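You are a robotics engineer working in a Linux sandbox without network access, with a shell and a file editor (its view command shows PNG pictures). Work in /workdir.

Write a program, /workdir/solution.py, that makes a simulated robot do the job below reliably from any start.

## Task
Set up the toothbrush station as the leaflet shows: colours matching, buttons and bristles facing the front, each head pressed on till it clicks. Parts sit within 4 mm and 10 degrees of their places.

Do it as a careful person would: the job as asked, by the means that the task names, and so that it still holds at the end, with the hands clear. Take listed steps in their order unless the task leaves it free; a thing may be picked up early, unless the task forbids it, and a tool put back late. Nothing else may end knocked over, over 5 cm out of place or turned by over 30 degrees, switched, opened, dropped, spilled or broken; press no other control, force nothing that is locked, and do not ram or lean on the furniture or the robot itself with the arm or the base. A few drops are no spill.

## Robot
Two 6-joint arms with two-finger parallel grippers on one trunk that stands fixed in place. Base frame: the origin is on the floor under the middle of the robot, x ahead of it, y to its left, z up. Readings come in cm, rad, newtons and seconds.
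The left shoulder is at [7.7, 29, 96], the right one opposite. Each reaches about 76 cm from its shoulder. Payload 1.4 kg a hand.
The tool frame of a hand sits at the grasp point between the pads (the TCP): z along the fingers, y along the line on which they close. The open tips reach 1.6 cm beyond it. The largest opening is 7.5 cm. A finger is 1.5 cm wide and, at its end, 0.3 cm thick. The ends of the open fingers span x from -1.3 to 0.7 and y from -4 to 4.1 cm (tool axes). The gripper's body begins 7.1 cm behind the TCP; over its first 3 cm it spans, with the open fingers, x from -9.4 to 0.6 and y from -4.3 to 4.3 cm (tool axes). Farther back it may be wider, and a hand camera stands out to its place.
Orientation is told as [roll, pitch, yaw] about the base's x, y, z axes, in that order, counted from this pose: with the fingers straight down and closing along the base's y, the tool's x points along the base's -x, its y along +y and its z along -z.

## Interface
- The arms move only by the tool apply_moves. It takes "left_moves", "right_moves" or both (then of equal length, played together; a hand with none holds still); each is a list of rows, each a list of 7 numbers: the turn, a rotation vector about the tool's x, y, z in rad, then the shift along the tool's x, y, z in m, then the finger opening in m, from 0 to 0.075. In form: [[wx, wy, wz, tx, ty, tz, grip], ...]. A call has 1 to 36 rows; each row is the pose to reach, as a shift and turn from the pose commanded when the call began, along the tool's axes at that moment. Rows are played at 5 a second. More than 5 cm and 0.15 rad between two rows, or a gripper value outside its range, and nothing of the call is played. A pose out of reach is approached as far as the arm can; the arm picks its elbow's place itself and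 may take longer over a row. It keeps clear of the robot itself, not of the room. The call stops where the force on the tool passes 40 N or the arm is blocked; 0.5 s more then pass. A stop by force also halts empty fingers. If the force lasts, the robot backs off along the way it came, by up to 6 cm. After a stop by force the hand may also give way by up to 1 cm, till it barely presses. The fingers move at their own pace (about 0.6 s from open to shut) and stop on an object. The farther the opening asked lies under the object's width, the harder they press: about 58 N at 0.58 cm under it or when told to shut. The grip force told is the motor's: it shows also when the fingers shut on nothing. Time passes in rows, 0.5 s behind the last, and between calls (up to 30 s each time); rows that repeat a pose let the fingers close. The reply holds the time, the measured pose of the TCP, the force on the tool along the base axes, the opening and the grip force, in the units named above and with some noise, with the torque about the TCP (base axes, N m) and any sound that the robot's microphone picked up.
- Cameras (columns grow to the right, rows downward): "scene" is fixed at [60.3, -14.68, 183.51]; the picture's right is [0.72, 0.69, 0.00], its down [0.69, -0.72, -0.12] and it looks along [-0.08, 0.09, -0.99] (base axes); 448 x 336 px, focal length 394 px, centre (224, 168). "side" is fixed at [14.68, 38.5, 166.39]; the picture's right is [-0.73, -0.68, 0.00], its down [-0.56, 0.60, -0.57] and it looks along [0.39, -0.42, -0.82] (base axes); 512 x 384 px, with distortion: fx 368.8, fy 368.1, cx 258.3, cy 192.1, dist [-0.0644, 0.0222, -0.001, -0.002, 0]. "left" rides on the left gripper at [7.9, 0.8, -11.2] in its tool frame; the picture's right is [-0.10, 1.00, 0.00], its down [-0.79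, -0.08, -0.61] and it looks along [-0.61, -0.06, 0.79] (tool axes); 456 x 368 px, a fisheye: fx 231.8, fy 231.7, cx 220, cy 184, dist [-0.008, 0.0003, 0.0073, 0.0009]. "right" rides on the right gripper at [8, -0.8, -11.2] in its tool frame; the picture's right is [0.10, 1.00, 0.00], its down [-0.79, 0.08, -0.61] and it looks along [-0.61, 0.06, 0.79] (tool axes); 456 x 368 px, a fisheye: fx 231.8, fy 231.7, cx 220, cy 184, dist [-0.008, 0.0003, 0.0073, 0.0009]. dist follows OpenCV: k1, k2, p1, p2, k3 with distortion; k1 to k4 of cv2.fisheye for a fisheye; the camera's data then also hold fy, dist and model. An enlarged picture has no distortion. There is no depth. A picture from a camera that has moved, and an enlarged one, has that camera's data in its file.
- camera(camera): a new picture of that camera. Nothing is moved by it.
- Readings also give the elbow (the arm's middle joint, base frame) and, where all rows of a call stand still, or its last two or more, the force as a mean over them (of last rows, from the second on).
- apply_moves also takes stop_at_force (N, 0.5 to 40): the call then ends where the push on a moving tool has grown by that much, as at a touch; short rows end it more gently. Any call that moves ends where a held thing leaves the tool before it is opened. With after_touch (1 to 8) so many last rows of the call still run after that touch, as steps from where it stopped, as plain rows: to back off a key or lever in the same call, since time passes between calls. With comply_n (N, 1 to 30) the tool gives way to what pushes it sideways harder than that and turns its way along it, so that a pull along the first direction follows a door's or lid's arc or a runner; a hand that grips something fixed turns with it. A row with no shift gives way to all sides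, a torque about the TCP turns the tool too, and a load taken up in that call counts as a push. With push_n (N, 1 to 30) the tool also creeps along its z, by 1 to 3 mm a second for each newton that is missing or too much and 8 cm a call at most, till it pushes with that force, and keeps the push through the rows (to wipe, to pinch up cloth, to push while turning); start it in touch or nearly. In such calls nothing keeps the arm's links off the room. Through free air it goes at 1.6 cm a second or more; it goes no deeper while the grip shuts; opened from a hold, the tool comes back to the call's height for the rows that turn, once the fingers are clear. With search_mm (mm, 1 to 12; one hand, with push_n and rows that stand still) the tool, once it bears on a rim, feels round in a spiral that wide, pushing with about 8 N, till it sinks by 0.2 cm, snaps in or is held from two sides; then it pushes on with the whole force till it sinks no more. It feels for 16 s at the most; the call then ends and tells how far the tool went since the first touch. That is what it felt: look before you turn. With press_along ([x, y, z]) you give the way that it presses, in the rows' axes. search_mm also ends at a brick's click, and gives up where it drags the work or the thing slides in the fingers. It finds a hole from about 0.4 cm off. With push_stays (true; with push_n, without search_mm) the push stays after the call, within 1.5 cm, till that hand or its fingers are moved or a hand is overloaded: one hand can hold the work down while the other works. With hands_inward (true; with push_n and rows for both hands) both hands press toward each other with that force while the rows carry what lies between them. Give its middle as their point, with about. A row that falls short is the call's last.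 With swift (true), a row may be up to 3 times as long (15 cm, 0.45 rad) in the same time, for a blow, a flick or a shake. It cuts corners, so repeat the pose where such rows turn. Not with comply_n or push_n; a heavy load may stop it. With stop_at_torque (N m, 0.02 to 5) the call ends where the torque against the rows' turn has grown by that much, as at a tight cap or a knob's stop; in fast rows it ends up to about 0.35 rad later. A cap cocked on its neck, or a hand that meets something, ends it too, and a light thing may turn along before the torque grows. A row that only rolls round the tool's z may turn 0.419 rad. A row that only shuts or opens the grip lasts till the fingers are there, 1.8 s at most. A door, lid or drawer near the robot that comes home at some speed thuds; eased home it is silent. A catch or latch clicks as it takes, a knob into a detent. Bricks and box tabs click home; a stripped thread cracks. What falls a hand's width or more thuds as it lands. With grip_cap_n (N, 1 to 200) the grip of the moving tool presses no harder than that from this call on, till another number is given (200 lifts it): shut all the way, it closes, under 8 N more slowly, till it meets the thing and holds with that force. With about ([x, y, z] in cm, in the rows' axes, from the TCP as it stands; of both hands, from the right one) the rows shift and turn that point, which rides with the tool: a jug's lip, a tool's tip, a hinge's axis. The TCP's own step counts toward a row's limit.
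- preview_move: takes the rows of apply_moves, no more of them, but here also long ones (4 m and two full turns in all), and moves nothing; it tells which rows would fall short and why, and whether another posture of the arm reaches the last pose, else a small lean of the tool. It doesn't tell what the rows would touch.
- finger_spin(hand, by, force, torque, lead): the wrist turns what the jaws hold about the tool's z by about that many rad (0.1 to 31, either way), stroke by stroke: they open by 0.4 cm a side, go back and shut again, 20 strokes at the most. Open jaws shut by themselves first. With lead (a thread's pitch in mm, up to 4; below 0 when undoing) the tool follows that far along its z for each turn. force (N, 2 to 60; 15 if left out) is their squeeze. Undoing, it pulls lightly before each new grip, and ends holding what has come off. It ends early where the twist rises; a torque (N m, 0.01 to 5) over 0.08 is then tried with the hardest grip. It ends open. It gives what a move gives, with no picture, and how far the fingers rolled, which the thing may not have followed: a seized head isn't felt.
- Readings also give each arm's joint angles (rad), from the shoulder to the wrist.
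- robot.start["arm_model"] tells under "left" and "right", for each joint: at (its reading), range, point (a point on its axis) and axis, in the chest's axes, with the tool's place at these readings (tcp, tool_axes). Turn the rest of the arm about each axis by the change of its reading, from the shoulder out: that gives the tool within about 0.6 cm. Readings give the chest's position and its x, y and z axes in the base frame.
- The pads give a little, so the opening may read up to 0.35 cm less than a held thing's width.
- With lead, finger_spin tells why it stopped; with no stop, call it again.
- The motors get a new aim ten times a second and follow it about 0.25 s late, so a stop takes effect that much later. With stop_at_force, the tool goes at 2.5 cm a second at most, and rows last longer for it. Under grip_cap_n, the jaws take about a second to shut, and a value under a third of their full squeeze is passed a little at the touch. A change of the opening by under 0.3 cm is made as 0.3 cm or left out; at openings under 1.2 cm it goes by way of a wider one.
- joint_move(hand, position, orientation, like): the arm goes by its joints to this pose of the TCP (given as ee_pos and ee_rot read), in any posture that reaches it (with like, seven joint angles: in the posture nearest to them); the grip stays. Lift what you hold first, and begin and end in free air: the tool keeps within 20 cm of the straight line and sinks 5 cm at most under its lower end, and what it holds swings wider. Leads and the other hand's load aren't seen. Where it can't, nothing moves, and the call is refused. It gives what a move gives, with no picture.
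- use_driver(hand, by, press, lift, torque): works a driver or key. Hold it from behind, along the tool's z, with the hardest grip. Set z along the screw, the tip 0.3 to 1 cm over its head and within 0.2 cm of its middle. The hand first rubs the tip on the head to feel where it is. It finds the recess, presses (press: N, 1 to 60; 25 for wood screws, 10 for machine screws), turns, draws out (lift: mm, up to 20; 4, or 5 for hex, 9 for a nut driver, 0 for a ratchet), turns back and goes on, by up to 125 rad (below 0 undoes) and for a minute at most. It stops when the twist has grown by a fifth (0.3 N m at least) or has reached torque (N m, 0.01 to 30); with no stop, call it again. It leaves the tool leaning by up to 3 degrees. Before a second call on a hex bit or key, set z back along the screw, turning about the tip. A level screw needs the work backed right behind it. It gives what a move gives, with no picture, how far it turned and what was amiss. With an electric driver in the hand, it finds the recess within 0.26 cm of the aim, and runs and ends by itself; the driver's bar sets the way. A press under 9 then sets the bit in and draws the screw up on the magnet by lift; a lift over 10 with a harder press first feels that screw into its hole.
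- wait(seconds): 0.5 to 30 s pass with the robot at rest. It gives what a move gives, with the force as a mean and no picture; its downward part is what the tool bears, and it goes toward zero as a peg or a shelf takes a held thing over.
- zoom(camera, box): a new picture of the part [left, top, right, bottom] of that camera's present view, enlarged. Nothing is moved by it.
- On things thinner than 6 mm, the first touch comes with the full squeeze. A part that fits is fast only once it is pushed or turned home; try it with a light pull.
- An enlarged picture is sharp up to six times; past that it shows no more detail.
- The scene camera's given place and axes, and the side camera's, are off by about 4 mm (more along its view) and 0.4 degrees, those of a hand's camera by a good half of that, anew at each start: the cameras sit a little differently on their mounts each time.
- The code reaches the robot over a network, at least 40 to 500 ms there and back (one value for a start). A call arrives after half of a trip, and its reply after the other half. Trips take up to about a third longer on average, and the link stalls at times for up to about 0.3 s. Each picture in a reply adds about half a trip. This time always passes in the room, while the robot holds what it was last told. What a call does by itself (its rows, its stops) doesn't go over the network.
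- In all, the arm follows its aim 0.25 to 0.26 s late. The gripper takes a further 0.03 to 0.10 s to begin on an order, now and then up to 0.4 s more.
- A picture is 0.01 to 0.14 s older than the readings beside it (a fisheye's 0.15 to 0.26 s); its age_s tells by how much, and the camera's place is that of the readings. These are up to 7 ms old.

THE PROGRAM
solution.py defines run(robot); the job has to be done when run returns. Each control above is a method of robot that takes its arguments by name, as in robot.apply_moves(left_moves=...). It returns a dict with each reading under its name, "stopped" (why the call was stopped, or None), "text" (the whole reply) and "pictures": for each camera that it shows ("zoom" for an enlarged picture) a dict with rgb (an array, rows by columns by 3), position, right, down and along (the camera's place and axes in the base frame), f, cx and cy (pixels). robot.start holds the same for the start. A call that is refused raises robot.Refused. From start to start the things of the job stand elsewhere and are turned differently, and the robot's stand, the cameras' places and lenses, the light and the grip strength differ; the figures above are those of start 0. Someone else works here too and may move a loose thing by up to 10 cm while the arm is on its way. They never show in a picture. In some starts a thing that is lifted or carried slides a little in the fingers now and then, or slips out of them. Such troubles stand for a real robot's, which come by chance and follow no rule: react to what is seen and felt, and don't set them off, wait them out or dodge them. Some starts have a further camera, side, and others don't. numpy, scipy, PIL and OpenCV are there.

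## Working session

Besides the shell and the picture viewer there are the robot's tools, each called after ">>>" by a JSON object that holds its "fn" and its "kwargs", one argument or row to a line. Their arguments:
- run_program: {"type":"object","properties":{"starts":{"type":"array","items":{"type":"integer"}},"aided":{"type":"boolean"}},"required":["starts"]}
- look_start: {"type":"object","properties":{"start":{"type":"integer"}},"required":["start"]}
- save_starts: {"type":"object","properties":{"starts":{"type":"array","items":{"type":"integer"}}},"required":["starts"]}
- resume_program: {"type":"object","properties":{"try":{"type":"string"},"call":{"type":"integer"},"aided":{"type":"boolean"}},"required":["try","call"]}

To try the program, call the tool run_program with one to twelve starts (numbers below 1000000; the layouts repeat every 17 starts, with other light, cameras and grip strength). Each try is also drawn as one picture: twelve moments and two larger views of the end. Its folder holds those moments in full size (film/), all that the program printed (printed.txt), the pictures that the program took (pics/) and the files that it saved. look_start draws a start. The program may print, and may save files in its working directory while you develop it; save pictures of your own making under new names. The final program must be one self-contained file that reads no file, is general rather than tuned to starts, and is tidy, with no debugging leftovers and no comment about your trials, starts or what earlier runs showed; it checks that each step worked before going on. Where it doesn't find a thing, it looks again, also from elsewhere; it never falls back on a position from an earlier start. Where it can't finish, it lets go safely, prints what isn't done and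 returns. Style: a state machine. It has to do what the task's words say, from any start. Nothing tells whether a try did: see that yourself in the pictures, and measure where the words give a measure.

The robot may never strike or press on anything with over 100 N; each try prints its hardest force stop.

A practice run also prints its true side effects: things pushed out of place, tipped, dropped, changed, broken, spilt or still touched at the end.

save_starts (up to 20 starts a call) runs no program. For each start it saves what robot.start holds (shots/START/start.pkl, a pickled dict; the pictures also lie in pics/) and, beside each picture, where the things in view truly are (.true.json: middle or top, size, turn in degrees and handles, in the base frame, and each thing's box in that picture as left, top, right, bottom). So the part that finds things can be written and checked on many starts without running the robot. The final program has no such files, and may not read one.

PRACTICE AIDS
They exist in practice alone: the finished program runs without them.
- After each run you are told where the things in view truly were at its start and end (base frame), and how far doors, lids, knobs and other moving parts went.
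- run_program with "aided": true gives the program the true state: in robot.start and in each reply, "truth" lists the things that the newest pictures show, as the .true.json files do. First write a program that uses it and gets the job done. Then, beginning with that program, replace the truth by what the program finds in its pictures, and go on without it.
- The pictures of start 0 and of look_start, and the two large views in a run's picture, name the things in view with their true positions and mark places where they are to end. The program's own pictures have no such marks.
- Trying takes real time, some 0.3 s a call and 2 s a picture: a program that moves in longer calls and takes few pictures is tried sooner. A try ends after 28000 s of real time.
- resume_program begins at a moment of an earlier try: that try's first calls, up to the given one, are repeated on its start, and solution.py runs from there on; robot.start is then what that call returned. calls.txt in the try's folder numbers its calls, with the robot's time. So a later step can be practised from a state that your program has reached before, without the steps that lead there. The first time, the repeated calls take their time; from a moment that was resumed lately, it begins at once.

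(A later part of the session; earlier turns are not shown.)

```bash
cd /workdir; cat src/p1_math.py src/p2_shapes.py
```

```text
import enum
import functools
import itertools

import cv2
import numpy as np
from scipy import ndimage
from scipy.spatial.transform import Rotation

EX, EY, EZ = np.eye(3)
FINGERS_DOWN = np.diag([-1.0, 1.0, -1.0])
SKEWS = np.cross(np.eye(3), np.eye(3)[:, None]).reshape(3, 9)


# ------------------------------------------------------------------ geometry
# Lengths are in cm. Vectors, rotations and poses may come singly or in arrays.

def dot(a, b):
    return (a * b).sum(-1)


def norm(v):
    return np.sqrt(dot(v, v))


def unit(v):
    v = np.asarray(v, float)
    return v / np.maximum(norm(v), 1e-12)[..., None]


def cross(a, b):
    return a[..., [1, 2, 0]] * b[..., [2, 0, 1]] - a[..., [2, 0, 1]] * b[..., [1, 2, 0]]


def along(amount, direction):
    return np.asarray(amount, float)[..., None] * direction


def square_to(v, axis):
    return v - along(dot(v, axis), axis)


def ramp(x, low, high):
    return np.clip((x - low) / (high - low), 0, 1)


def wrapped(degrees):
    return (degrees + 180) % 360 - 180


def heading(v):
    return np.degrees(np.arctan2(v[..., 1], v[..., 0]))


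def angle_between(a, b):
    return np.degrees(np.arccos(np.clip(dot(unit(a), unit(b)), -1, 1)))


def angle_about(axis, a, b):
    """The angle (rad) of the turn about an axis that lines a up with b."""
    return np.arctan2(dot(cross(a, b), axis), dot(square_to(a, axis), b))


def skew(v):
    return (v @ SKEWS).reshape(v.shape[:-1] + (3, 3))


def turn(w):
    """The rotation matrix of a rotation vector."""
    angle, k = np.maximum(norm(w), 1e-9)[..., None, None], skew(w)
    return np.eye(3) + np.sin(angle) / angle * k + 2 * (np.sin(angle / 2) / angle) ** 2 * k @ k


def turn_of(R):
    """The rotation vector of a rotation matrix."""
    return Rotation.from_matrix(R).as_rotvec()


def turned(R, v):
    return (R @ v[..., None])[..., 0]


def yawed(degrees):
    return turn(along(np.radians(degrees), EZ))


def swing(a, b):
    """The least rotation that takes direction a to direction b."""
    axis = cross(a, b + 1e-9 * np.array([0.8, 0.5, 0.3]))
    return turn(along(np.radians(angle_between(a, b)), unit(axis)))


def aim(pitch, yaw=0.0):
    """A tool orientation: fingers down, tipped forward by pitch, then turned by yaw."""
    return yawed(yaw) @ turn(along(np.radians(pitch), -EY)) @ FINGERS_DOWN


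def combinations(*lists):
    return [a.ravel() for a in np.meshgrid(*lists, indexing="ij")]


def star(centre, radius):
    return centre + radius * np.vstack([np.eye(3), -np.eye(3)])


class Pose:
    """A rigid placement: position p and axes R."""

    def __init__(self, p=(0, 0, 0), R=np.eye(3)):
        self.p, self.R = np.array(p, float), R
        if self.p.shape[:-1] != R.shape[:-2]:
            self.p, self.R = self.p + 0 * R[..., 0], R + 0 * self.p[..., None]

    def __matmul__(self, other):
        return Pose(self.p + turned(self.R, other.p), self.R @ other.R)

    def __getitem__(self, index):
        return Pose(self.p[index], self.R[index])

    @property
    def axis(self):
        return self.R[..., 2]

    def inverse(self):
        back = np.swapaxes(self.R, -1, -2)
        return Pose(-turned(back, self.p), back)

    def out(self, points):
        """Points given in this pose's axes, in outer axes (for an array of poses: for each)."""
        moved = np.asarray(points, float) @ np.swapaxes(self.R, -1, -2)
        return moved + (self.p[..., None, :] if moved.ndim > self.p.ndim > 1 else self.p)

    def into(self, points):
        return (np.asarray(points, float) - self.p) @ self.R

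    def shifted(self, d):
        return Pose(self.p + d, self.R)

    def nudged(self, twist):
        return Pose(self.p + twist[..., :3], turn(twist[..., 3:]) @ self.R)

    def to(self, other):
        """The shift and the turn, in outer axes, that lead to another pose."""
        return np.concatenate([other.p - self.p, turn_of(other.R @ self.inverse().R)], -1)

    @staticmethod
    def join(poses):
        return Pose(np.concatenate([x.p.reshape(-1, 3) for x in poses]),
                    np.concatenate([x.R.reshape(-1, 3, 3) for x in poses]))


def lever(origin, point, axes=np.eye(3)):
    """Maps a twist about origin, given along axes, to the twist about point."""
    found = np.zeros((6, 6))
    found[:3, :3] = found[3:, 3:] = axes
    found[:3, 3:] = -skew(point - origin) @ axes
    return found


def between(corners, step):
    """Postures on the straight lines through corners, at most step (rad) apart."""
    legs = [np.linspace(a, b, int(abs(b - a).max() / step) + 2)[1:] for a, b in zip(corners, corners[1:])]
    return np.vstack([corners[0]] + legs)


def line(a, b, step):
    """Poses from just after a up to b, at most step (cm) apart."""
    twist = a.to(b)
    count = int(max(norm(twist[:3]), 20 * norm(twist[3:])) / step) + 1
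    return a.nudged(along(np.arange(1, count + 1) / count, twist))

# -------------------------------------------------------------------- shapes

class Edges:
    """Points on edges: place, tangent, outward direction and the colour inside."""

    def __init__(self, place, tangent, outward, colour):
        self.place = np.reshape(place, (-1, 3))
        self.tangent = np.broadcast_to(tangent, self.place.shape)
        self.outward = np.broadcast_to(outward, self.place.shape)
        self.colour = np.broadcast_to(np.asarray(colour, "U8"), len(self.place))

    def __getitem__(self, keep):
        return Edges(self.place[keep], self.tangent[keep], self.outward[keep], self.colour[keep])

    def __len__(self):
        return len(self.place)

    def placed(self, pose):
        return Edges(pose.out(self.place), self.tangent @ pose.R.T, self.outward @ pose.R.T,
                     self.colour)

    @staticmethod
    def join(parts):
        parts = list(parts) or [Edges(np.zeros((0, 3)), EX, EY, "")]
        return Edges(*(np.concatenate([getattr(e, key) for e in parts])
                       for key in ("place", "tangent", "outward", "colour")))


def spaced(length, step, least=1):
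    n = max(least, int(round(length / step)))
    return (np.arange(n) + 0.5) / n


def straight_edge(a, b, outward, colour, step):
    a, b = np.array(a, float), np.array(b, float)
    return Edges(a + spaced(norm(b - a), step)[:, None] * (b - a), unit(b - a), outward, colour)


def round_about(radius, step):
    a = 2 * np.pi * spaced(2 * np.pi * radius, step, 10)
    return np.c_[np.cos(a), np.sin(a), 0 * a], np.c_[-np.sin(a), np.cos(a), 0 * a]


def from_above(points, eye):
    return unit(eye - points)[:, 2] > 0.13


class Lathe:
    """A body of revolution about its z axis. Rows are (z, radius, colour up to the next row).
    plain(points, eye) tells where its outline can be relied on."""

    def __init__(self, rows, pose=None, solid=True, plain=None):
        self.z, self.r = np.array([row[:2] for row in rows], float).T
        self.colours = [row[2] for row in rows[:-1]]
        self.pose, self.solid, self.plain = pose or Pose(), solid, plain
        self.normals = unit(np.c_[np.diff(self.z), -np.diff(self.r)])
        self.centre = self.pose.out((self.z[0] + self.z[-1]) / 2 * EZ)
        self.size = np.hypot(np.ptp(self.z) / 2, self.r.max())
        self.corners = self.pose.out(np.transpose(combinations(
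            *[(-self.r.max(), self.r.max())] * 2, self.z[[0, -1]])))

    def radius_at(self, z):
        return np.interp(z, self.z + 1e-6 * np.arange(len(self.z)), self.r, left=0, right=0)

    def edges(self, eye, step):
        eye = self.pose.into(eye)
        found = Edges.join(self.flanks(eye, step) + self.rims(eye, step))
        return (found[self.plain(found.place, eye)] if self.plain else found).placed(self.pose)

    def flanks(self, eye, step):
        found = []
        for i, colour in enumerate(self.colours):
            across, up = self.normals[i]
            if colour is None or self.z[i + 1] - self.z[i] < 0.25:
                continue
            cos = (self.r[i] - up / across * (eye[2] - self.z[i])) / max(norm(eye[:2]), 1e-6)
            for side in (-1, 1) if abs(cos) < 0.98 else ():
                a = np.arctan2(eye[1], eye[0]) + side * np.arccos(cos)
                e = np.array([np.cos(a), np.sin(a), 0])
                ends = [self.r[k] * e + self.z[k] * EZ for k in (i, i + 1)]
                found.append(straight_edge(*ends, across * e + up * EZ, colour, step))
        return found

    def rims(self, eye, step):
        found = []
        for i in range(1, len(self.z) - 1):
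            e, tangent = round_about(self.r[i], step)
            place = self.r[i] * e + self.z[i] * EZ
            (a0, u0), (a1, u1) = self.normals[i - 1], self.normals[i]
            below, above = a0 * e + u0 * EZ, a1 * e + u1 * EZ
            sees = [((eye - place) * n).sum(1) > 0 for n in (below, above)]
            if a0 * u1 - u0 * a1 > 0:
                for k, colour in enumerate(self.colours[i - 1:i + 1]):
                    if colour:
                        found.append(Edges(place, tangent, below + above, colour)
                                     [sees[k] & ~sees[1 - k]])
        return found

    def hides(self, points, eye, margin):
        """Which points have this body between them and the eye."""
        start = self.pose.into(points)
        way = unit(self.pose.into(eye) - start)
        flat = np.maximum((way[:, :2] ** 2).sum(1), 1e-9)
        nearest = -(start[:, :2] * way[:, :2]).sum(1) / flat
        miss = norm(start[:, :2] + nearest[:, None] * way[:, :2])
        half = np.sqrt(np.maximum((self.r.max() + margin) ** 2 - miss ** 2, 0) / flat)
        rise = np.where(abs(way[:, 2]) < 1e-6, 1e-6, way[:, 2])
        ends = np.sort((self.z[[0, -1]] - start[:, 2:]) / rise[:, None], axis=1)
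        first = np.maximum(np.maximum(nearest - half, ends[:, 0]), 0.05)
        last = np.minimum(np.minimum(nearest + half, ends[:, 1]), norm(eye - points))
        t = first[:, None] + (last - first)[:, None] * np.linspace(0.02, 0.98, 9)
        at = start[:, None] + t[..., None] * way[:, None]
        return (last > first) & (norm(at[..., :2]) < self.radius_at(at[..., 2]) + margin).any(1)

    def skin(self):
        z = np.linspace(self.z[0] + 0.01, self.z[-1] - 0.01, int(np.ptp(self.z) / 1.5) + 2)
        around = round_about(0, 1)[0]
        return self.pose.out(along(self.radius_at(z)[:, None], around) + along(z[:, None], EZ)).reshape(-1, 3)

    def probes(self, colour):
        """Points within its stretches of this colour, and points just outside it."""
        around = round_about(0, 1)[0][::2]
        inner, outer = [], [(self.z[0] - 0.7) * EZ, (self.z[-1] + 0.7) * EZ] * 2
        for low, high, own in zip(self.z, self.z[1:], self.colours):
            for z in low + spaced(high - low, 1.2) * (high - low) if own == colour and high - low > 0.4 else ():
                around = around @ yawed(36)
                inner += list(0.7 * self.radius_at(z) * around + z * EZ)
                outer += list((self.radius_at(z) + 0.8) * around + z * EZ)
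        return self.pose.out(inner), self.pose.out(outer)

    def distance(self, points):
        at = self.pose.into(points)
        z = np.clip(at[..., 2], self.z[0], self.z[-1])
        inner = np.clip(z, self.z[0] + 0.15, self.z[-1] - 0.15)
        radial = norm(at[..., :2]) - self.radius_at(inner)
        beyond = np.maximum(self.z[0] - at[..., 2], at[..., 2] - self.z[-1])
        return (np.hypot(np.maximum(radial, 0), np.maximum(beyond, 0))
                + np.minimum(np.maximum(radial, beyond), 0))


class Block:
    """A box between two corners. It shows its top's edges, or else its outline."""

    def __init__(self, low, high, colour=None, outline=False):
        self.low, self.high = np.array(low, float), np.array(high, float)
        self.colour, self.outline, self.solid = colour, outline, True
        self.centre, self.size = (self.low + self.high) / 2, norm(self.high - self.low) / 2
        self.corners = np.transpose(combinations(*zip(low, high)))

    def edges(self, eye, step):
        found = []
        for axis in (0, 1) if self.colour else ():
            for side, corner in ((-1, self.low), (1, self.high)):
                a, b = self.low.copy(), self.high.copy()
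                a[axis] = b[axis] = corner[axis]
                faces_eye = side * (eye[axis] - corner[axis]) > 0
                a[2] = b[2] = self.low[2] if self.outline and faces_eye else self.high[2]
                found.append(straight_edge(a, b, side * np.eye(3)[axis], self.colour,
                                           step * (3 if self.outline else 1.5)))
        found = Edges.join(found)
        return found[from_above(found.place, eye)]

    def skin(self):
        return self.corners

    def hides(self, points, eye, margin):
        way = eye - points
        way = np.where(abs(way) < 1e-9, 1e-9, way)
        margin = min(margin, -0.05)
        a, b = (self.low - margin - points) / way, (self.high + margin - points) / way
        first, last = np.minimum(a, b).max(1), np.maximum(a, b).min(1)
        return np.minimum(last, 1) > np.maximum(first, 0)

    def distance(self, points):
        d = np.maximum(self.low - points, points - self.high)
        return norm(np.maximum(d, 0)) + np.minimum(d.max(-1), 0)


class Print:
    """Edges on a surface, given by make(eye, step), which are seen from the side that it faces."""

    solid = False

    def __init__(self, make, facing):
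        self.make, self.facing = make, facing

    def edges(self, eye, step):
        found = self.make(eye, step)
        return found[unit(eye - found.place) @ self.facing > 0.35]


def disc_edge(pose, radius, colour, step, inward=False):
    e, tangent = round_about(radius, step)
    return Edges(radius * e, tangent, -e if inward else e, colour).placed(pose)


# The kit's dimensions. A part's origin is the middle of its foot, its z axis points up when
# it stands in its place, and its button or its bristles face its -x. The station's origin is
# the middle of its top, and its front faces its -x.
COLOURS = ("teal", "pink", "yellow")
SOCKETS = [np.array([0.6, y, 0.0]) for y in (10.4, 5.2, 0.0)]
WELLS = {"timer": np.array([0.6, -4.6, 0.0]), "beaker": np.array([0.6, -10.05, 0.0])}
WELL_DEPTH = 2.0
STATION_HEIGHT, BOARD_HEIGHT, BOARD_HALF = 3.0, 1.2, (10, 39)
SHOULDER, COLLAR_TOP, SHAFT_TIP = 13.5, 14.3, 16.3
LENGTH = {"handle": SHAFT_TIP, "ring": 0.8, "head": 7.34, "timer": 8.6, "beaker": 8.8}
WIDTH = {"handle": 2.6, "ring": 2.09, "head": 1.44, "timer": 2.2, "beaker": 5.6}
FACED = ("handle", "head")
FRONT = swing(EZ, -EX)


def handle_shape(c):
    def panel(eye, step):
        ends = [straight_edge([-1.29, -0.65, z], [-1.29, 0.65, z], inward, c, step)
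                for z, inward in ((4.22, EZ), (10.04, -EZ))]
        sides = [straight_edge([x, y, 4.22], [x, y, 10.04], -np.sign(y) * EY, c, step)
                 for y in (-0.65, 0.65) for x in [-1.13 if y * (eye[1] - y) > 0 else -1.32]
                 if np.sign(y) * eye[1] > 0.5 * eye[0]]
        button = disc_edge(Pose([-1.34, 0, 8.82], FRONT), 0.46, "white", step / 2, inward=True)
        return Edges.join(ends + sides + [button])

    def off_panel(points, _):
        return (points[:, 0] > -0.8) | (abs(points[:, 2] - 7.13) > 3.1)
    return [Lathe([(0, 0, c), (0, 1.17, c), (0.13, 1.3, c), (10.6, 1.3, c), (13.4, 1.06, c),
                   (SHOULDER, 0.96, c), (SHOULDER, 0.6, "pale"), (14.2, 0.6, "pale"),
                   (COLLAR_TOP, 0.5, "pale"), (COLLAR_TOP, 0.195, "any"), (SHAFT_TIP, 0.195, "any"),
                   (SHAFT_TIP, 0, None)], plain=off_panel),
            Print(panel, -EX), Block([-1.45, -0.3, 8.4], [-1.2, 0.3, 9.3])]


def ring_shape(c):
    return [Lathe([(0, 0, c), (0, 0.92, c), (0.12, 1.045, c), (0.68, 1.045, c), (0.8, 0.92, c), (0.8, 0, None)])]


def head_shape(c):
    def tuft(_, step):
        return disc_edge(Pose([-1.1, 0, 6.68], FRONT), 0.4, "tuft", step / 2)
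    return [Lathe([(0, 0, c), (0, 0.67, c), (0.05, 0.72, c), (2.2, 0.72, c), (5.0, 0.345, c),
                   (6.3, 0.345, None), (6.3, 0, None)]),
            Lathe([(-0.32, 0, c), (-0.32, 0.51, c), (-0.17, 0.66, c), (0.27, 0.66, None), (0.27, 0.6, c),
                   (1.13, 0.6, None), (1.13, 0, None)], Pose([0, 0, 6.68], FRONT)),
            Print(tuft, -EX)]


def timer_shape(c):
    return [Lathe([(0, 0, "any"), (0, 0.98, c), (0.12, 1.1, c), (1.08, 1.1, c), (1.2, 1.0, None), (7.4, 1.0, c),
                   (7.52, 1.1, c), (8.48, 1.1, c), (8.6, 0.98, "any"), (8.6, 0, None)])]


def beaker_shape(c):
    def mouth(_, step):
        return disc_edge(Pose([0, 0, 8.76]), 2.56, "any", step, inward=True)
    return [Lathe([(0, 0, c), (0, 2.5, c), (0.1, 2.6, c), (8.72, 2.8, c), (8.8, 2.72, c), (8.8, 0, None)]),
            Print(mouth, EZ)]


def station_shape(colours):
    liners = [Lathe([(0, 0, c), (0, 1.8, c), (0.1, 1.8, c), (0.1, 0, None)], Pose(at), False, from_above)
              for at, c in zip(SOCKETS, colours)]
    return [Block([-4.4, -14, -STATION_HEIGHT], [4.4, 14, 0], "white")] + liners


def board_shape():
    cradles = [Block([x - 0.45, y - 2.2, 0], [x + 0.45, y + 2.2, 2.0])
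               for x in (-6.05, 0.3) for y in (21.2, 27.4, 33.6)]
    pegs = [Lathe([(0, 0, None), (0, r, None), (height, r, None), (height, 0, None)], Pose([x, y, 0]))
            for x in (-6, 0, 6) for y, r, height in ((-18.5, 0.8, 0.9), (-25, 0.22, 1.8))]
    return [Block([-10, -39, -BOARD_HEIGHT], [10, 39, 0], "board", outline=True)] + cradles + pegs


def leaflet_shape():
    """The leaflet leans back. Its origin is the middle of its lower edge, and it faces its z."""
    return [Block([0, -21.5, -8], [29.7, 21.5, 0.3])]


def fingers_shape(opening):
    """The outline of the fingers' ends as the hand's own camera sees them, in the tool's axes."""
    corners = np.array([(0.6, 0.68, -1), (0.52, 0.28, 1.6), (0.52, 0, 1.6), (-0.65, 0, 1.6), (-2.67, 0, -1)])
    corners, outward = corners + opening / 2 * EY, (EY, EZ, -EY, -EY)

    def outline(_, step):
        return Edges.join(straight_edge(a * mirror, b * mirror, out * mirror, "dark", step)
                          for a, b, out in zip(corners, corners[1:], outward) for mirror in ((1, 1, 1), (1, -1, 1)))
    return [Print(outline, -EZ)]


PART_SHAPES = {"handle": handle_shape, "ring": ring_shape, "head": head_shape,
               "timer": timer_shape, "beaker": beaker_shape}
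LEAFLET_LEAN = turn(np.radians(-63) * EY)
```

```bash
cd /workdir; cat src/p3_picture.py src/p4_arm.py
```

```text
# ------------------------------------------------------------------ pictures

# hue (degrees), its leeway, and the saturation from which the colour counts at all and fully
HUES = {"teal": (177, 18, 0.17, 0.34), "pink": (343, 16, 0.14, 0.27), "yellow": (47, 10, 0.26, 0.42),
        "purple": (272, 20, 0.20, 0.35), "blue": (208, 13, 0.14, 0.25),
        "tuft": (205, 20, 0.12, 0.30), "wood": (33, 8, 0.18, 0.32)}


def white_balance(rgb):
    """The gains that turn the brightest pale parts of a picture grey."""
    pixels = cv2.blur(np.float32(rgb), (5, 5)).reshape(-1, 3)
    pixels = pixels[(pixels.min(1) > 0.7 * pixels.max(1)) & (pixels.max(1) < 250)]
    if len(pixels) < 500:
        return np.ones(3)
    white = pixels[np.argsort(-pixels.min(1))[:max(len(pixels) // 25, 200)]].mean(0)
    return white.mean() / white


def camera_pose(data):
    axes = np.array([data["right"], data["down"], data["along"]]).T
    return Pose(data["position"], Rotation.from_matrix(axes).as_matrix())


class Picture:
    """An undistorted picture, with a map of how well each pixel matches each colour."""

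    def __init__(self, data, gains=1.0):
        self.f, self.centre = data["f"], np.array([data["cx"], data["cy"]]) - 0.5
        self.eye = camera_pose(data)
        self.rgb = cv2.GaussianBlur(np.float32(data["rgb"] / 255 * gains), (0, 0), 0.7)
        self.light = cv2.GaussianBlur(np.float32(data["rgb"] / 255 * gains) ** 2.2, (0, 0), 0.7)
        self.size = np.array(self.rgb.shape[1::-1])
        self.hue, self.saturation, self.value = cv2.split(cv2.cvtColor(self.rgb, cv2.COLOR_RGB2HSV))
        self.maps = {}
        self.grain = np.median(norm(self.rgb[::4, 1:] - self.rgb[::4, :-1]))

    def edge_distances(self):
        """For each of eight directions: how far each pixel is from an edge that faces that way."""
        smooth = cv2.GaussianBlur(self.rgb, (0, 0), 1.0)
        slopes = np.stack([cv2.Sobel(smooth, cv2.CV_32F, k, 1 - k) for k in (1, 0)], -1)
        dx, dy = np.take_along_axis(slopes, dot(slopes, slopes).argmax(2)[..., None, None], 2)[:, :, 0].T
        least = 1000 * max(0.025, 6 * self.grain)
        edges = cv2.Canny(np.int16(1000 * dx.T), np.int16(1000 * dy.T), least, 1.6 * least, L2gradient=True)
        facing = np.degrees(2 * np.arctan2(dy.T, dx.T))
        return np.stack([cv2.distanceTransform(np.uint8((edges == 0) | (abs(wrapped(facing - 45 * k)) > 42)),
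                                               cv2.DIST_L2, 3) for k in range(8)])

    def edge_distance(self, pixels, normals):
        facing = np.round(heading(normals) / 22.5).astype(int) % 8
        x, y = np.moveaxis(np.int32(np.clip(pixels + 0.5, 0, self.size - 1)), -1, 0)
        return self.edge_distances[facing, y, x]

    def match(self, colour):
        if colour not in self.maps:
            if colour in HUES:
                hue, leeway, low, high = HUES[colour]
                found = (ramp(abs(wrapped(self.hue - hue)), 1.6 * leeway, leeway)
                         * ramp(self.saturation, low, high) * ramp(self.value, 0.05, 0.12))
                if colour in ("yellow", "wood"):
                    yellowish = ramp(self.hue + 22 * self.saturation, 47, 52)
                    found *= yellowish if colour == "yellow" else 1 - yellowish
            elif colour == "board":
                found = 1 - self.match("wood")
            elif colour == "dark":
                found = ramp(-np.log10(self.value + 0.01), 0.1, 1.1)
            elif colour == "white":
                found = ramp(self.saturation, 0.3, 0.18) * ramp(self.value, 0.2, 1.0) * 1.6
            elif colour == "pale":
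                found = 0.8 * ramp(self.saturation * ramp(self.value, 0.1, 0.25), 0.36, 0.18)
            elif colour == "cream":
                warmth = (self.rgb[..., 0] - self.rgb[..., 1]) / (self.value + 0.02)
                found = ramp(self.saturation, 0.26, 0.16) * ramp(warmth, -0.05, -0.02) * ramp(self.value, 0.15, 0.25)
            else:
                found = np.ones_like(self.value)
            self.maps[colour] = np.float32(found)
        return self.maps[colour]

    def project(self, points):
        at = self.eye.into(points)
        return self.f * at[..., :2] / np.maximum(at[..., 2:], 0.5) + self.centre

    def quick_pixels(self, points):
        """As project, for a large float32 array of rows by columns by 3."""
        at = cv2.transform(points, np.c_[self.eye.R.T, -self.eye.p @ self.eye.R])
        return at[..., :2] * (np.float32(self.f) / np.maximum(at[..., 2:], np.float32(0.5))) + np.float32(self.centre)

    def rays(self, pixels):
        flat = (np.asarray(pixels, float) - self.centre) / self.f
        return unit(np.concatenate([flat, np.ones_like(flat[..., :1])], -1) @ self.eye.R.T)

    def on_level(self, pixels, z):
        way = self.rays(pixels)
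        return self.eye.p + way * (z - self.eye.p[2]) / np.minimum(way[..., 2:], -1e-3)

    def shows(self, points, border=4):
        at = self.project(points)
        return ((at > border) & (at < self.size - 1 - border)).all(-1) & (
            self.eye.into(points)[..., 2] > 1)

    @staticmethod
    def sample(image, pixels):
        at = np.float32(pixels)
        return cv2.remap(image, at[..., 0], at[..., 1], cv2.INTER_LINEAR,
                         borderMode=cv2.BORDER_REPLICATE)

    def across(self, edges):
        """For each edge point: its pixel, the unit step outward across the edge in the picture,
        and how many pixels it moves that way for a cm along each axis."""
        at = self.project(edges.place)
        along = unit(self.project(edges.place + 0.01 * edges.tangent) - at)
        normal = np.c_[-along[:, 1], along[:, 0]]
        rate = np.stack([((self.project(edges.place + 0.01 * e) - at) * normal).sum(1) / 0.01
                         for e in np.eye(3)], 1)
        side = np.where((rate * edges.outward).sum(1) < 0, -1, 1)[:, None]
        return at, normal * side, rate * side

    def find_edges(self, edges, reach):
        """For each edge point: how far outward (px) the edge truly lies, how sharp it is and how
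        well its colours fit (both 0 to 1), whether it is too dark or too like its
        background to show, and its rate."""
        at, normal, rate = self.across(edges)
        steps = np.arange(-reach - 5, reach + 3.01, 0.5)
        line = at[:, None] + steps[:, None] * normal[:, None]
        aside = normal[:, None, ::-1] * (1, -1)
        light = sum(self.sample(self.light, line[:, 4:] + k * aside) for k in (-1.2, 0, 1.2)) / 3
        rgb = light ** (1 / 2.2)
        match = np.zeros(line.shape[:2])
        for colour in set(edges.colour):
            match[edges.colour == colour] = self.sample(self.match(colour), line[edges.colour == colour])
        contrast = norm(rgb[:, 7:-5] - rgb[:, 5:-7])
        inside, outside = np.maximum(match[:, 6:-10], 0.7 * match[:, :-16]), match[:, 14:-2]
        glossy = edges.colour == "blue"
        if glossy.any():
            deep = self.sample(self.match("blue"), (at - along(0.9 * norm(rate), normal))[glossy, None])
            inside[glossy] = np.maximum(inside[glossy], 0.7 * deep)
        fits = ramp(inside - outside, 0, 0.4)
        plain = np.isin(edges.colour, ("pale", "any"))
        fits[plain] = np.maximum(fits[plain], 0.6 * ramp(inside[plain], 0, 0.2))
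        steps = steps[10:-6]
        peak = np.zeros(contrast.shape, bool)
        peak[:, 1:-1] = (contrast[:, 1:-1] >= contrast[:, :-2]) & (contrast[:, 1:-1] > contrast[:, 2:])
        score = np.sqrt(contrast) * (0.15 + fits) * peak * (1 - 0.4 * (steps / reach) ** 2)
        i, j = np.arange(len(at)), np.clip(score.argmax(1), 1, len(steps) - 2)
        near = light[i[:, None], j[:, None] + np.arange(2, 11)]
        share = (near * (rgb[i, j + 9] - rgb[i, j + 3])[:, None]).sum(2)
        slope = np.maximum(np.diff(share, axis=1), 1e-9) ** 2
        offset = steps[j] + slope @ np.arange(-1.75, 1.8, 0.5) / slope.sum(1)
        sharp = ramp(contrast[i, j] / max(self.grain, 0.003), 1.5, 4.5) * peak[i, j]
        blended = (match[:, np.abs(np.arange(match.shape[1]) - 2 * reach - 10) <= 5].min(1) > 0.6) & ~plain
        blended |= rgb.max((1, 2)) < 0.17
        return offset, sharp, ramp(fits[i, j], 0.05, 0.35), blended, rate

# ---------------------------------------------------------------------- arms

JOINTS = [0, 1, 3, 4, 5, 6]
LINK_MASSES = np.array([0.0, 1.4, 1.0, 0.45, 0.35, 0.7])
FRICTION_LAG = np.radians([0.04, 0.22, 0.02, 0.66, 0.38, 0.38])
STIR = np.radians([0.02, 0.02, 0.03, 0.05, 0.05, 0.08])
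SERVO_GIVE = np.radians([0.15, 0.15, 0.15, 4.0, 4.0, 4.0])
OPEN = 7.5

# What the readings may be off by: the arm's foot, the joints' zeros, their sag per N m, the
# camera's mount, play in the joints, and a rest that changes slowly with the posture.
FOOT, ZEROS, SAG, MOUNT, PLAY, REST = (slice(k, k + 6) for k in range(0, 36, 6))
ARM_SPREAD = np.r_[0.7, 0.4, 0.4, np.radians([0.5, 1.3, 0.4]),
                   np.radians([0.4, 0.8, 1.3, 2.0, 2.0, 2.5]),
                   np.radians([0.01, 0.08, 0.15, 0.25, 0.35, 0.8]),
                   0.22, 0.22, 0.3, np.radians([0.3, 0.3, 0.3]),
                   np.radians([0.04, 0.03, 0.03, 0.05, 0.09, 0.09]),
                   0.08, 0.08, 0.08, np.radians([0.12, 0.12, 0.12])]


# A finger in the tool's axes: at each z, the x of its slanted edge and its thickness.
FINGER = np.array([(1.45, -0.9, 0.3), (0.8, -1.4, 0.5), (0, -2.0, 0.7), (-1, -2.75, 0.95),
                   (-2, -3.5, 1.2), (-3.2, -4.9, 1.5), (-4.6, -6.7, 1.8), (-6.1, -9.4, 2.1)])
FINGER_BALLS = np.array([(x, thick / 2, z, thick / 2) for z, back, thick in FINGER for x in
                         np.linspace(back + thick / 2, 0.7 - thick / 2, int(3.7 - back / 3))])
PALM_BALLS = np.array([(x, y, -7.7, 1.4) for x in (-8.2, -6.3, -4.4, -2.5, -0.6) for y in (-3, -1, 1, 3)]
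                      + [(-4.4, 0, z, 3.2) for z in (-10.5, -13, -15.5, -18)] + [(-8.3, 0, -10.3, 1.9)])
STALK_BALLS = np.array([(x, 0, -12, 0.7) for x in (-0.5, 1, 2.5, 4, 5.5, 7)] + [(8.5, 0, -12, 1.65)])
FINGERS = slice(0, 2 * len(FINGER_BALLS))


def tool_pose(reply, side):
    spin = Rotation.from_euler("xyz", reply[side + "_ee_rot"]).as_matrix()
    return Pose(reply[side + "_ee_pos"], spin @ FINGERS_DOWN)


class Arm:
    """One arm: its kinematics as read, their estimated errors, and its latest readings."""

    def __init__(self, start, side):
        model, chest = start["arm_model"][side], np.array(start["chest position"])
        self.side, self.sign = side, 1 if side == "left" else -1
        self.q0 = np.array(model["at"])[JOINTS]
        self.limits = np.array(model["range"])[JOINTS]
        self.points = np.array(model["point"])[JOINTS] + chest
        self.axes = unit(np.array(model["axis"])[JOINTS])
        self.tool0 = Pose(model["tcp"] + chest,
                          Rotation.from_matrix(np.array(model["tool_axes"]).T).as_matrix())
        self.square_up()
        self.lens = start["pictures"][side]
        self.gains = white_balance(self.lens["rgb"])
        self.mount = tool_pose(start, side).inverse() @ camera_pose(self.lens)
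        self.errors = np.zeros(len(ARM_SPREAD))
        self.errors[SAG] = np.radians([0, 0.04, 0.05, 0.3, 0.9, 0.3])
        self.q, self.grip = self.q0, OPEN
        self.read(start)
        self.anchor()

    def anchor(self):
        """Notes that the command lies where the arm is, as at the start and after a stop."""
        self.told = self.q
        self.trend, self.bias, self.strain = np.zeros((3, 6))

    def square_up(self):
        """Restates the model with the wrist straight and its axes exactly square to each other."""
        straight = np.r_[self.q0[:4], np.pi / 2, self.q0[5]]
        (self.tool0, points, axes), self.q0 = self.chain(straight), straight
        axes[1:4] = unit(square_to(axes[1], axes[0]))
        axes[4] = unit(square_to(axes[4], axes[1]))
        axes[5] = unit(square_to(square_to(axes[5], axes[1]), axes[4]))
        points[4:] = points[4] + dot(points[5] - points[4], axes[4]) * axes[4]
        self.points, self.axes = points[0] + square_to(points - points[0], axes[1]), axes

    def read(self, reply):
        """Takes in a reply's readings and returns how far each joint has moved."""
        q = self.solve(tool_pose(reply, self.side))
        moved, self.q = q - self.q, q
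        self.opening = reply[self.side + "_opening"]
        self.force = np.array(reply.get(self.side + "_mean force", reply[self.side + "_force"]))
        return moved

    def chain(self, q):
        """The tool's pose, and each joint's point and axis, for ideal joints at q."""
        turns = turn(along(q - self.q0, self.axes))
        R, p = np.eye(3), np.zeros(3)
        points, axes = np.empty((2,) + q.shape + (3,))
        for i in range(6):
            points[..., i, :], axes[..., i, :] = R @ self.points[i] + p, R @ self.axes[i]
            R = R @ turns[..., i, :, :]
            p = points[..., i, :] - R @ self.points[i]
        return Pose(p, R) @ self.tool0, points, axes

    def solve(self, tool):
        """The ideal joint angles for a tool pose, elbow up. Beyond reach the elbow is straight."""
        (foot, shoulder, elbow, wrist, centre, _), axes = self.points, self.axes
        moved = tool @ self.tool0.inverse()
        target = moved.out(centre) - foot
        swivel = angle_about(axes[0], centre - foot, target)
        back = turn(along(-swivel, axes[0]))
        R, hinge = back @ moved.R, axes[1]
        aside = np.arcsin(np.clip(dot(R @ axes[5], cross(axes[4], axes[5])), -1, 1))
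        pitch = angle_about(hinge, axes[5], R @ axes[5])
        pitched = turn(along(pitch, hinge))
        roll = angle_about(R @ axes[5], pitched @ axes[4], R @ axes[4])
        span = turned(back, target) + foot - pitched @ (centre - wrist) - shoulder
        upper, fore = elbow - shoulder, wrist - elbow
        cos = (dot(span, span) - upper @ upper - fore @ fore) / (2 * norm(upper) * norm(fore))
        bend = np.arccos(np.clip(cos, -1, 1)) - angle_about(hinge, upper, fore)
        lift = angle_about(hinge, upper + turn(along(bend, hinge)) @ fore, span)
        q = self.q0 + np.stack([swivel, lift, bend, pitch - lift - bend, aside, roll], -1)
        return (q + np.pi) % (2 * np.pi) - np.pi

    def weights(self, q):
        """Roughly the torque (N m) that the arm's own weight puts on each joint."""
        tool, points, axes = self.chain(q)
        ends = np.concatenate([points[..., 1:, :], tool.p[..., None, :]], -2)
        middles = points + np.array([0.5, 0.5, 0.5, 1, 0.2, 0.55])[:, None] * (ends - points)
        borne = np.triu(np.ones((6, 6))) * LINK_MASSES
        moment = borne @ middles - borne.sum(1)[:, None] * points
        return 0.098 * dot(axes, cross(moment, -EZ))

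    def bear(self, point, force):
        """Notes the torques (N m) of a force on the tool, at a point given in the tool's axes."""
        tool, points, axes = self.chain(self.q + self.bent(self.q))
        self.strain = dot(axes, cross(tool.out(point) - points, force @ self.foot().R)) / 100

    def bent(self, q):
        return self.errors[ZEROS] + self.errors[PLAY] + self.errors[SAG] * (self.weights(q) + self.strain)

    def foot(self):
        origin = Pose(self.points[0])
        return origin.nudged(self.errors[FOOT]) @ origin.inverse()

    def frames(self, q):
        """Where the tool and the joints truly are when the joints read q."""
        tool, points, _ = self.chain(q + self.bent(q))
        foot = self.foot()
        return (foot @ tool).nudged(self.errors[REST]), foot.out(points)

    def hand(self):
        return self.frames(self.q)[0]

    def hand_rates(self):
        """How the true tool pose changes with each error."""
        tool, points, axes = self.chain(self.q + self.bent(self.q))
        J = np.vstack([cross(axes, tool.p - points).T, axes.T])
        return np.hstack([lever(self.points[0], tool.p), J, J * (self.weights(self.q) + self.strain),
                          np.zeros((6, 6)), J, np.eye(6)])

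    def eye_in_hand(self):
        return self.mount.nudged(self.errors[MOUNT])

    def joints_for(self, hand):
        """The readings at which the tool truly has this pose."""
        q = self.solve(self.foot().inverse() @ hand.nudged(-self.errors[REST]))
        return q - self.bent(q - self.bent(q))

    def leeway(self, q):
        """How far (rad) a posture is from the joints' ends and from a straight elbow."""
        ends = np.minimum(q - self.limits[:, 0], self.limits[:, 1] - q).min(-1)
        return np.minimum(ends, q[..., 2] - 0.42)

    def gripper_balls(self, opening):
        """The gripper as balls (x, y, z, radius) in the tool's axes; the last is the camera."""
        finger = FINGER_BALLS + (0, opening / 2, 0, 0)
        return np.vstack([finger, finger * (1, -1, 1, 1), PALM_BALLS,
                          STALK_BALLS + (0, self.mount.p[1], 0, 0)])

    @staticmethod
    def link_balls(joints):
        """The links as balls, from the shoulder to the wrist's motor: centres and radii."""
        foot, shoulder, elbow, wrist, centre, _ = np.moveaxis(joints, -2, 0)
        outward = unit(cross(cross(EZ, centre - foot), wrist - centre))
        centres = ([shoulder + k / 6 * (elbow - shoulder) for k in range(6)]
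                   + [elbow + k / 7 * (wrist - elbow) for k in range(8)] + [centre + 6.3 * outward])
        return np.stack(centres, -2), np.r_[[4.2] * 6, 5, 4.2, [3.6] * 5, 4.2, 4.1]

    def balls(self):
        """The whole arm as it stands: centres and radii."""
        (hand, joints), gripper = self.frames(self.q), self.gripper_balls(self.opening)
        centres, radii = self.link_balls(joints)
        return np.vstack([hand.out(gripper[:, :3]), centres]), np.r_[gripper[:, 3], radii]

    def hides(self, points, eye, margin=0.1):
        """Which points lie behind this arm, as the eye sees them."""
        centres, radii = self.balls()
        bulky = (radii > 0.65) & (norm(centres - eye) > 4)
        centres, way = centres[bulky] - eye, unit(points - eye)
        depth = way @ centres.T
        hidden = ((dot(centres, centres) - depth ** 2 < (radii[bulky] + 0.4) ** 2) & (depth > 0)
                  & (depth < norm(points - eye)[:, None])).any(1)
        hand = self.hand()
        way, eye = (points - eye) @ hand.R, hand.into(eye)
        for side in (-1, 1):
            normals = np.array([EX, EZ, [-0.8, 0, 0.6], -EZ, -side * EY, [0, side, 0.24]])
            limits = np.array([0.7, 1.6, 1.6, 7.1, -self.opening / 2, self.opening / 2 + 0.7])
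            rate = way @ normals.T
            t = (limits + margin - normals @ eye) / np.where(abs(rate) < 1e-9, 1e-9, rate)
            hidden |= np.where(rate < 0, t, 0).max(1) < np.where(rate >= 0, t, 1.03).min(1)
        return hidden

    def window(self, points):
        """The box in the fisheye picture whose enlargement shows these points."""
        at = (self.hand() @ self.eye_in_hand()).into(points)
        flat = np.clip(at[:, :2] / np.maximum(at[:, 2:], 1.0), (-1.2, -1.1), (1.2, 0.8))
        middle = (flat.min(0) + flat.max(0)) / 2
        half = np.maximum(np.ptp(flat, axis=0) / 2, 0.6 * max(np.ptp(flat, axis=0).max() / 2, 0.25))
        corners = middle + half * np.array([[(-1, -1), (-1, 1)], [(1, -1), (1, 1)]])
        radius = np.maximum(norm(corners), 1e-6)
        bent = along(self.lens["f"] * np.arctan(radius) / radius, corners) + (self.lens["cx"], self.lens["cy"])
        box = [bent[0, :, 0].max(), bent[:, 0, 1].max(), bent[1, :, 0].min(), bent[:, 1, 1].min()]
        return [int(round(v)) for v in np.clip(box, 0, self.lens["rgb"].shape[1::-1] * 2)]
```

```bash
cd /workdir; cat src/p5_world.py
```

```text
# --------------------------------------------------------------------- world

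class Body:
    """A rigid thing, placed relative to a parent: the table, a hand or another thing."""

    def __init__(self, name, kind, shape, colour=None):
        self.name, self.kind, self.shape, self.colour = name, kind, shape, colour
        self.middle = LENGTH.get(kind, 0) / 2 * EZ
        self.parent, self.local, self.sure = None, Pose(), False
        self.solids = [part for part in shape if part.solid]
        self.skin = np.vstack([np.zeros((0, 3))] + [part.skin() for part in self.solids])

    def bounds(self, pose):
        corners = pose.out(np.vstack([part.corners for part in self.solids]))
        return corners.min(0), corners.max(0)

    def flip(self):
        return Pose(2 * self.middle, turn(np.pi * EX))

    def lookalikes(self):
        """Changes of its pose that leave its outline much the same."""
        spins = [Pose(R=yawed(a)) for a in (range(0, 360, 45) if self.kind in FACED else [0])]
        either_way = self.loose and not self.sure and self.kind in FACED + ("beaker",)
        return spins + [self.flip() @ spin for spin in spins if either_way]

    @property
    def loose(self):
        return self.parent == "table"

    def nudge(self, twist):
        about = Pose(self.middle)
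        self.local = (self.local @ about).nudged(twist) @ about.inverse()


def spread(shift, degrees, axes=np.eye(3)):
    """A pose's covariance from its standard deviations along the given axes."""
    root = lever(np.zeros(3), np.zeros(3), axes) * np.r_[np.ones(3) * shift,
                                                         np.ones(3) * np.radians(degrees)]
    return root @ root.T


class World:
    """One Kalman filter over both arms' errors and the poses of all things."""

    def __init__(self, arms):
        self.arms, self.bodies, self.slots = arms, {}, {}
        self.cov = np.zeros((0, 0))
        self.rng = np.random.default_rng(0)
        for side in arms:
            self.reset(side, np.diag(ARM_SPREAD ** 2))

    def reset(self, name, cov):
        if name not in self.slots:
            self.slots[name] = slice(len(self.cov), len(self.cov) + len(cov))
            self.cov = np.pad(self.cov, (0, len(cov)))
        slot = self.slots[name]
        self.cov[slot] = self.cov[:, slot] = 0
        self.cov[slot, slot] = cov

    def loosen(self, name, cov):
        self.cov[self.slots[name], self.slots[name]] += cov

    def put(self, body, parent, local, cov):
        body.parent, body.local = parent, local
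        self.bodies[body.name] = body
        self.reset(body.name, cov)

    def hand_over(self, name, parent):
        """Ties a thing to another parent, where it is and with all that is known about it."""
        body, point = self.bodies[name], self.middle(name)
        A = lever(point, point, self.pose(parent).R).T @ (self.rates(name, point) - self.rates(parent, point))
        body.parent, body.local = parent, self.pose(parent).inverse() @ self.pose(name)
        slot, shared = self.slots[name], A @ self.cov
        self.cov[slot], self.cov[:, slot] = shared, shared.T
        self.cov[slot, slot] = shared @ A.T

    def forget(self, name):
        for child in [body for body in self.bodies.values() if body.parent == name]:
            self.forget(child.name)
        self.bodies.pop(name, None)

    def arm_moved(self, arm, moved):
        keep = np.ones(len(ARM_SPREAD))
        keep[PLAY] = np.exp(-np.maximum(abs(moved) - 0.001, 0) / 0.004)
        keep[REST] = np.exp(-(norm(moved) / 1.0) ** 1.5)
        slot = self.slots[arm.side]
        arm.errors *= keep
        self.cov[slot] *= keep[:, None]
        self.cov[:, slot] *= keep
        self.cov[slot, slot] += np.diag((1 - keep ** 2) * ARM_SPREAD ** 2)

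    def pose(self, name):
        if name is None:
            return Pose()
        if name in self.arms:
            return self.arms[name].hand()
        return self.pose(self.bodies[name].parent) @ self.bodies[name].local

    def middle(self, name):
        return self.pose(name).out(self.bodies[name].middle)

    def eye(self, arm):
        return arm.hand() @ arm.eye_in_hand()

    def carried(self, name):
        return name in self.arms or (name is not None and self.carried(self.bodies[name].parent))

    def parts(self):
        return [body for body in self.bodies.values() if body.kind in LENGTH]

    def rates(self, name, point):
        """How a thing's twist about a point changes with the state."""
        if name in self.arms:
            found = np.zeros((6, len(self.cov)))
            found[:, self.slots[name]] = lever(self.pose(name).p, point) @ self.arms[name].hand_rates()
            return found
        if name is None:
            return np.zeros((6, len(self.cov)))
        parent = self.bodies[name].parent
        found = self.rates(parent, point)
        found[:, self.slots[name]] += lever(self.middle(name), point, self.pose(parent).R)
        return found

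    def seen_rates(self, name, arm):
        """How a thing's twist about its middle, as a hand's camera sees it, changes with the state."""
        point = self.middle(name)
        found = self.rates(name, point) - self.rates(arm.side, point)
        found[:, self.slots[arm.side]][:, MOUNT] -= lever(self.eye(arm).p, point, arm.hand().R)
        return found

    def doubt(self, name, other, point):
        """The largest standard deviation (cm) of a point of one thing relative to another."""
        A = (self.rates(name, point) - self.rates(other, point))[:3]
        return float(np.sqrt(np.linalg.eigvalsh(A @ self.cov @ A.T)[-1]))

    def turn_doubt(self, name):
        """The standard deviations (degrees) of a thing's turn about its own axes."""
        A = self.pose(name).R.T @ self.rates(name, self.middle(name))[3:]
        return np.degrees(np.sqrt(np.diag(A @ self.cov @ A.T)))

    def apply(self, step):
        for side, arm in self.arms.items():
            arm.errors += step[self.slots[side]]
        for name, body in self.bodies.items():
            body.nudge(step[self.slots[name]])

    def update(self, model, information, pull, floor=0.0):
        """An iterated Kalman step. model() gives the offset from the measurement and its rates;
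        the measurement's cost is offset.information.offset / 2 - pull.offset."""
        total = np.zeros(len(self.cov))
        for _ in range(4):
            offset, A = model()
            PA = self.cov @ A.T
            blend = np.linalg.inv(np.eye(len(A)) + information @ (A @ PA + floor))
            step = PA @ blend @ (pull - information @ (offset - A @ total)) - total
            self.apply(step)
            total += step
            if abs(A @ step).max() < 0.02:
                break
        self.cov -= PA @ blend @ information @ PA.T
        self.cov = (self.cov + self.cov.T) / 2

    def visible_edges(self, picture, body, pose):
        """The edges of a thing at this pose that nothing known hides, and how many it has in all."""
        eye = picture.eye.p
        own_eye = pose.into(eye)
        step = np.clip(6 * norm(own_eye - body.middle) / picture.f, 0.12, 1.0)
        parts = []
        for part in body.shape:
            edges = part.edges(own_eye, step)
            for other in body.shape if part.solid else ():
                if other.solid and len(edges):
                    edges = edges[~other.hides(edges.place, own_eye, -0.04)]
            parts.append(edges)
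        edges = Edges.join(parts).placed(pose)
        whole = len(edges)
        edges = edges[picture.shows(edges.place)]
        arms = [] if body.kind == "fingers" else None
        return edges[~self.hidden(edges.place, eye, [body.name], arms)], whole

    def hidden(self, points, eye, but, arms=None):
        """Which points lie behind an arm or a known thing, as the eye sees them."""
        hidden = np.zeros(len(points), bool)
        if not len(points):
            return hidden
        for arm in self.arms.values() if arms is None else arms:
            hidden |= arm.hides(points, eye)
        way = unit(points - eye)
        for other in self.bodies.values():
            if other.name not in but and other.kind != "leaflet":
                pose = self.pose(other.name)
                for part in other.solids:
                    if norm(square_to(pose.out(part.centre) - eye, way)).min() < part.size + 0.1:
                        hidden |= part.hides(pose.into(points), pose.into(eye), 0.1)
        return hidden

    def search(self, picture, edges, middle, prior):
        """The twist, within the prior, that best lays the edges over their colours."""
        edges = edges[self.rng.permutation(len(edges))[:120]]
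        at, normal, _ = picture.across(edges)
        J = np.stack([(picture.project(edges.place + 1e-3 * (e[:3] + cross(e[3:], edges.place - middle)))
                       - at) / 1e-3 for e in np.eye(6)], 2)
        root = np.linalg.cholesky(prior + 1e-12 * np.eye(6))
        J = np.float32(J @ root)
        mean, shape = np.zeros(6), 1.3 * np.eye(6)
        radius = norm(at - at.mean(0)).mean()
        for _ in range(7):
            scatter = np.sqrt(((np.einsum("nd,ndk->nk", normal, J) @ shape) ** 2).sum(1).mean())
            if scatter < 1.2:
                break
            blur = np.clip(0.25 * scatter, 1.0, max(0.2 * radius, 2.0))
            tried = mean + self.rng.normal(size=(900, 6)) @ shape.T
            where = at + (np.float32(tried) @ J.reshape(-1, 6).T).reshape(len(tried), -1, 2)
            score = 0.5 * ramp(picture.edge_distance(where, normal), 2 * blur + 0.5, 0).sum(1)
            score -= 0.002 * len(edges) * (tried ** 2).sum(1)
            for colour in set(edges.colour) - {"any"}:
                image, k = cv2.GaussianBlur(picture.match(colour), (0, 0), blur), edges.colour == colour
                gap = (blur + 1) * normal[k]
                score += (picture.sample(image, where[:, k] - gap)
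                          - picture.sample(image, where[:, k] + gap)).sum(1)
            best = tried[np.argsort(-score)[:30]]
            mean = best[:10].mean(0)
            shape = np.linalg.cholesky(1.4 * np.cov(best.T) + 1e-6 * np.eye(6))
        return root @ mean

    def match(self, picture, body, pose, prior):
        """Fits a thing's edges to a picture, beginning at a pose with a prior covariance."""
        about = Pose(body.middle)
        first = now = pose @ about
        edges, whole = self.visible_edges(picture, body, pose)
        if len(edges) < 12:
            return Match()
        variances, axes = np.linalg.eigh(prior[3:, 3:])
        shrink = np.eye(6)
        shrink[3:, 3:] = axes * np.minimum(1, 0.4 / np.sqrt(variances)) @ axes.T
        prior = shrink @ prior @ shrink.T
        now = now.nudged(self.search(picture, edges, now.p, prior))
        stiffness = np.zeros((7, 7))
        stiffness[:6, :6], stiffness[6, 6] = np.linalg.inv(prior + 1e-12 * np.eye(6)), 1 / 0.3 ** 2
        for reach in (6, 4, 3, 2):
            edges, whole = self.visible_edges(picture, body, now @ about.inverse())
            if len(edges) < 12:
                return Match()
            offset, sharp, fits, blended, rate = picture.find_edges(edges, reach)
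            J = np.c_[rate, cross(edges.place - now.p, rate), np.ones(len(rate))]
            noise = np.hypot(0.5, 0.02 * norm(rate))
            drift, x = np.r_[first.to(now), 0], np.zeros(7)
            for gate in (3 * reach, 1.5 * reach, reach, 0.7 * reach):
                miss = offset - J @ x
                weight = np.maximum(1 - (miss / (gate * np.maximum(noise, 1))) ** 2, 0) ** 2
                weight *= sharp * (0.2 + 0.8 * fits)
                JW = J.T * weight / noise ** 2 * min(1, 60 / len(edges))
                x = np.linalg.solve(JW @ J + stiffness, JW @ offset - stiffness @ drift)
            now = now.nudged(x[:6])
        information, pull = JW @ J, JW @ (offset - J[:, :6] @ x[:6])
        grow = information[:6, 6] / (information[6, 6] + stiffness[6, 6])
        good = (sharp * fits > 0.3) & (abs(offset - J @ x) < 2 * noise)
        drift = first.to(now)
        return Match(now, information[:6, :6] - np.outer(grow, information[6, :6]), pull[:6] - grow * pull[6],
                     edges, good, blended, whole, np.sqrt(drift @ stiffness[:6, :6] @ drift))

    def floor(self, arm, name):
        """The covariance that is left when a thing has been seen well."""
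        way = self.middle(name) - self.eye(arm).p
        floor = spread(0.008 + 0.0003 * norm(way), 0.3 if self.bodies[name].kind in LENGTH else 0.06)
        floor[:3, :3] += (0.008 if self.bodies[name].kind == "ring" else 0.002) ** 2 * np.outer(way, way)
        return floor

    def measure(self, picture, arm, name, jump=None):
        """Refines a known thing from a picture; the match tells whether it was there. If it fits
        badly, it is also sought as far off as jump, a covariance in its parent's axes, allows."""
        body, pose, picture.eye = self.bodies[name], self.pose(name), self.eye(arm)
        A = self.seen_rates(name, arm)
        prior = A @ self.cov @ A.T + self.floor(arm, name)
        found = self.match(picture, body, pose, prior)
        vague = not body.sure or (body.kind in FACED and self.turn_doubt(name)[2] > 15)
        if jump is None and vague and body.kind in LENGTH:
            return found
        if jump is not None and (found.quality < 0.85 or vague):
            axes = lever(pose.p, pose.p, self.pose(body.parent).R)
            spun = vague or (not found.ok and body.parent in ("table", "station"))
            changes = [Pose()] + (body.lookalikes() if spun else [Pose()])
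            others = [self.match(picture, body, pose @ change, prior + axes @ jump @ axes.T) for change in changes]
            best = int(np.argmax([other.merit - 1e6 * (not other.ok) for other in others]))
            if others[best].ok and others[best].merit > found.merit + (1 if vague else 4 + 0.25 * found.count):
                found, body.local = others[best], body.local @ changes[best]
                self.loosen(name, jump)
        if found.ok:
            self.absorb(picture, arm, name, found)
        return found

    def absorb(self, picture, arm, name, found):
        seen, about = picture.eye.inverse() @ found.middle, Pose(self.bodies[name].middle)

        def model():
            return (self.eye(arm) @ seen).to(self.pose(name) @ about), self.seen_rates(name, arm)
        self.update(model, found.information, found.pull, self.floor(arm, name))
        picture.eye = self.eye(arm)


class Match:
    """How a thing's edges fitted a picture. Edges that blend with their background are excused."""

    def __init__(self, middle=None, information=None, pull=None, edges=(), good=(), blended=(),
                 whole=1, surprise=0.0):
        self.middle, self.information, self.pull = middle, information, pull
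        fitted, self.count = int(np.sum(good)), int(np.sum(np.logical_or(good, np.logical_not(blended))))
        self.quality, self.merit = fitted / max(self.count, 1), 2 * fitted - self.count
        self.ok = fitted >= 12 and self.quality >= 0.58 and surprise < 7
        self.clear = self.ok and fitted >= max(24, 0.55 * len(edges)) and self.quality >= 0.68
        self.absent = self.count >= max(25, 0.3 * whole) and self.quality < 0.35
```

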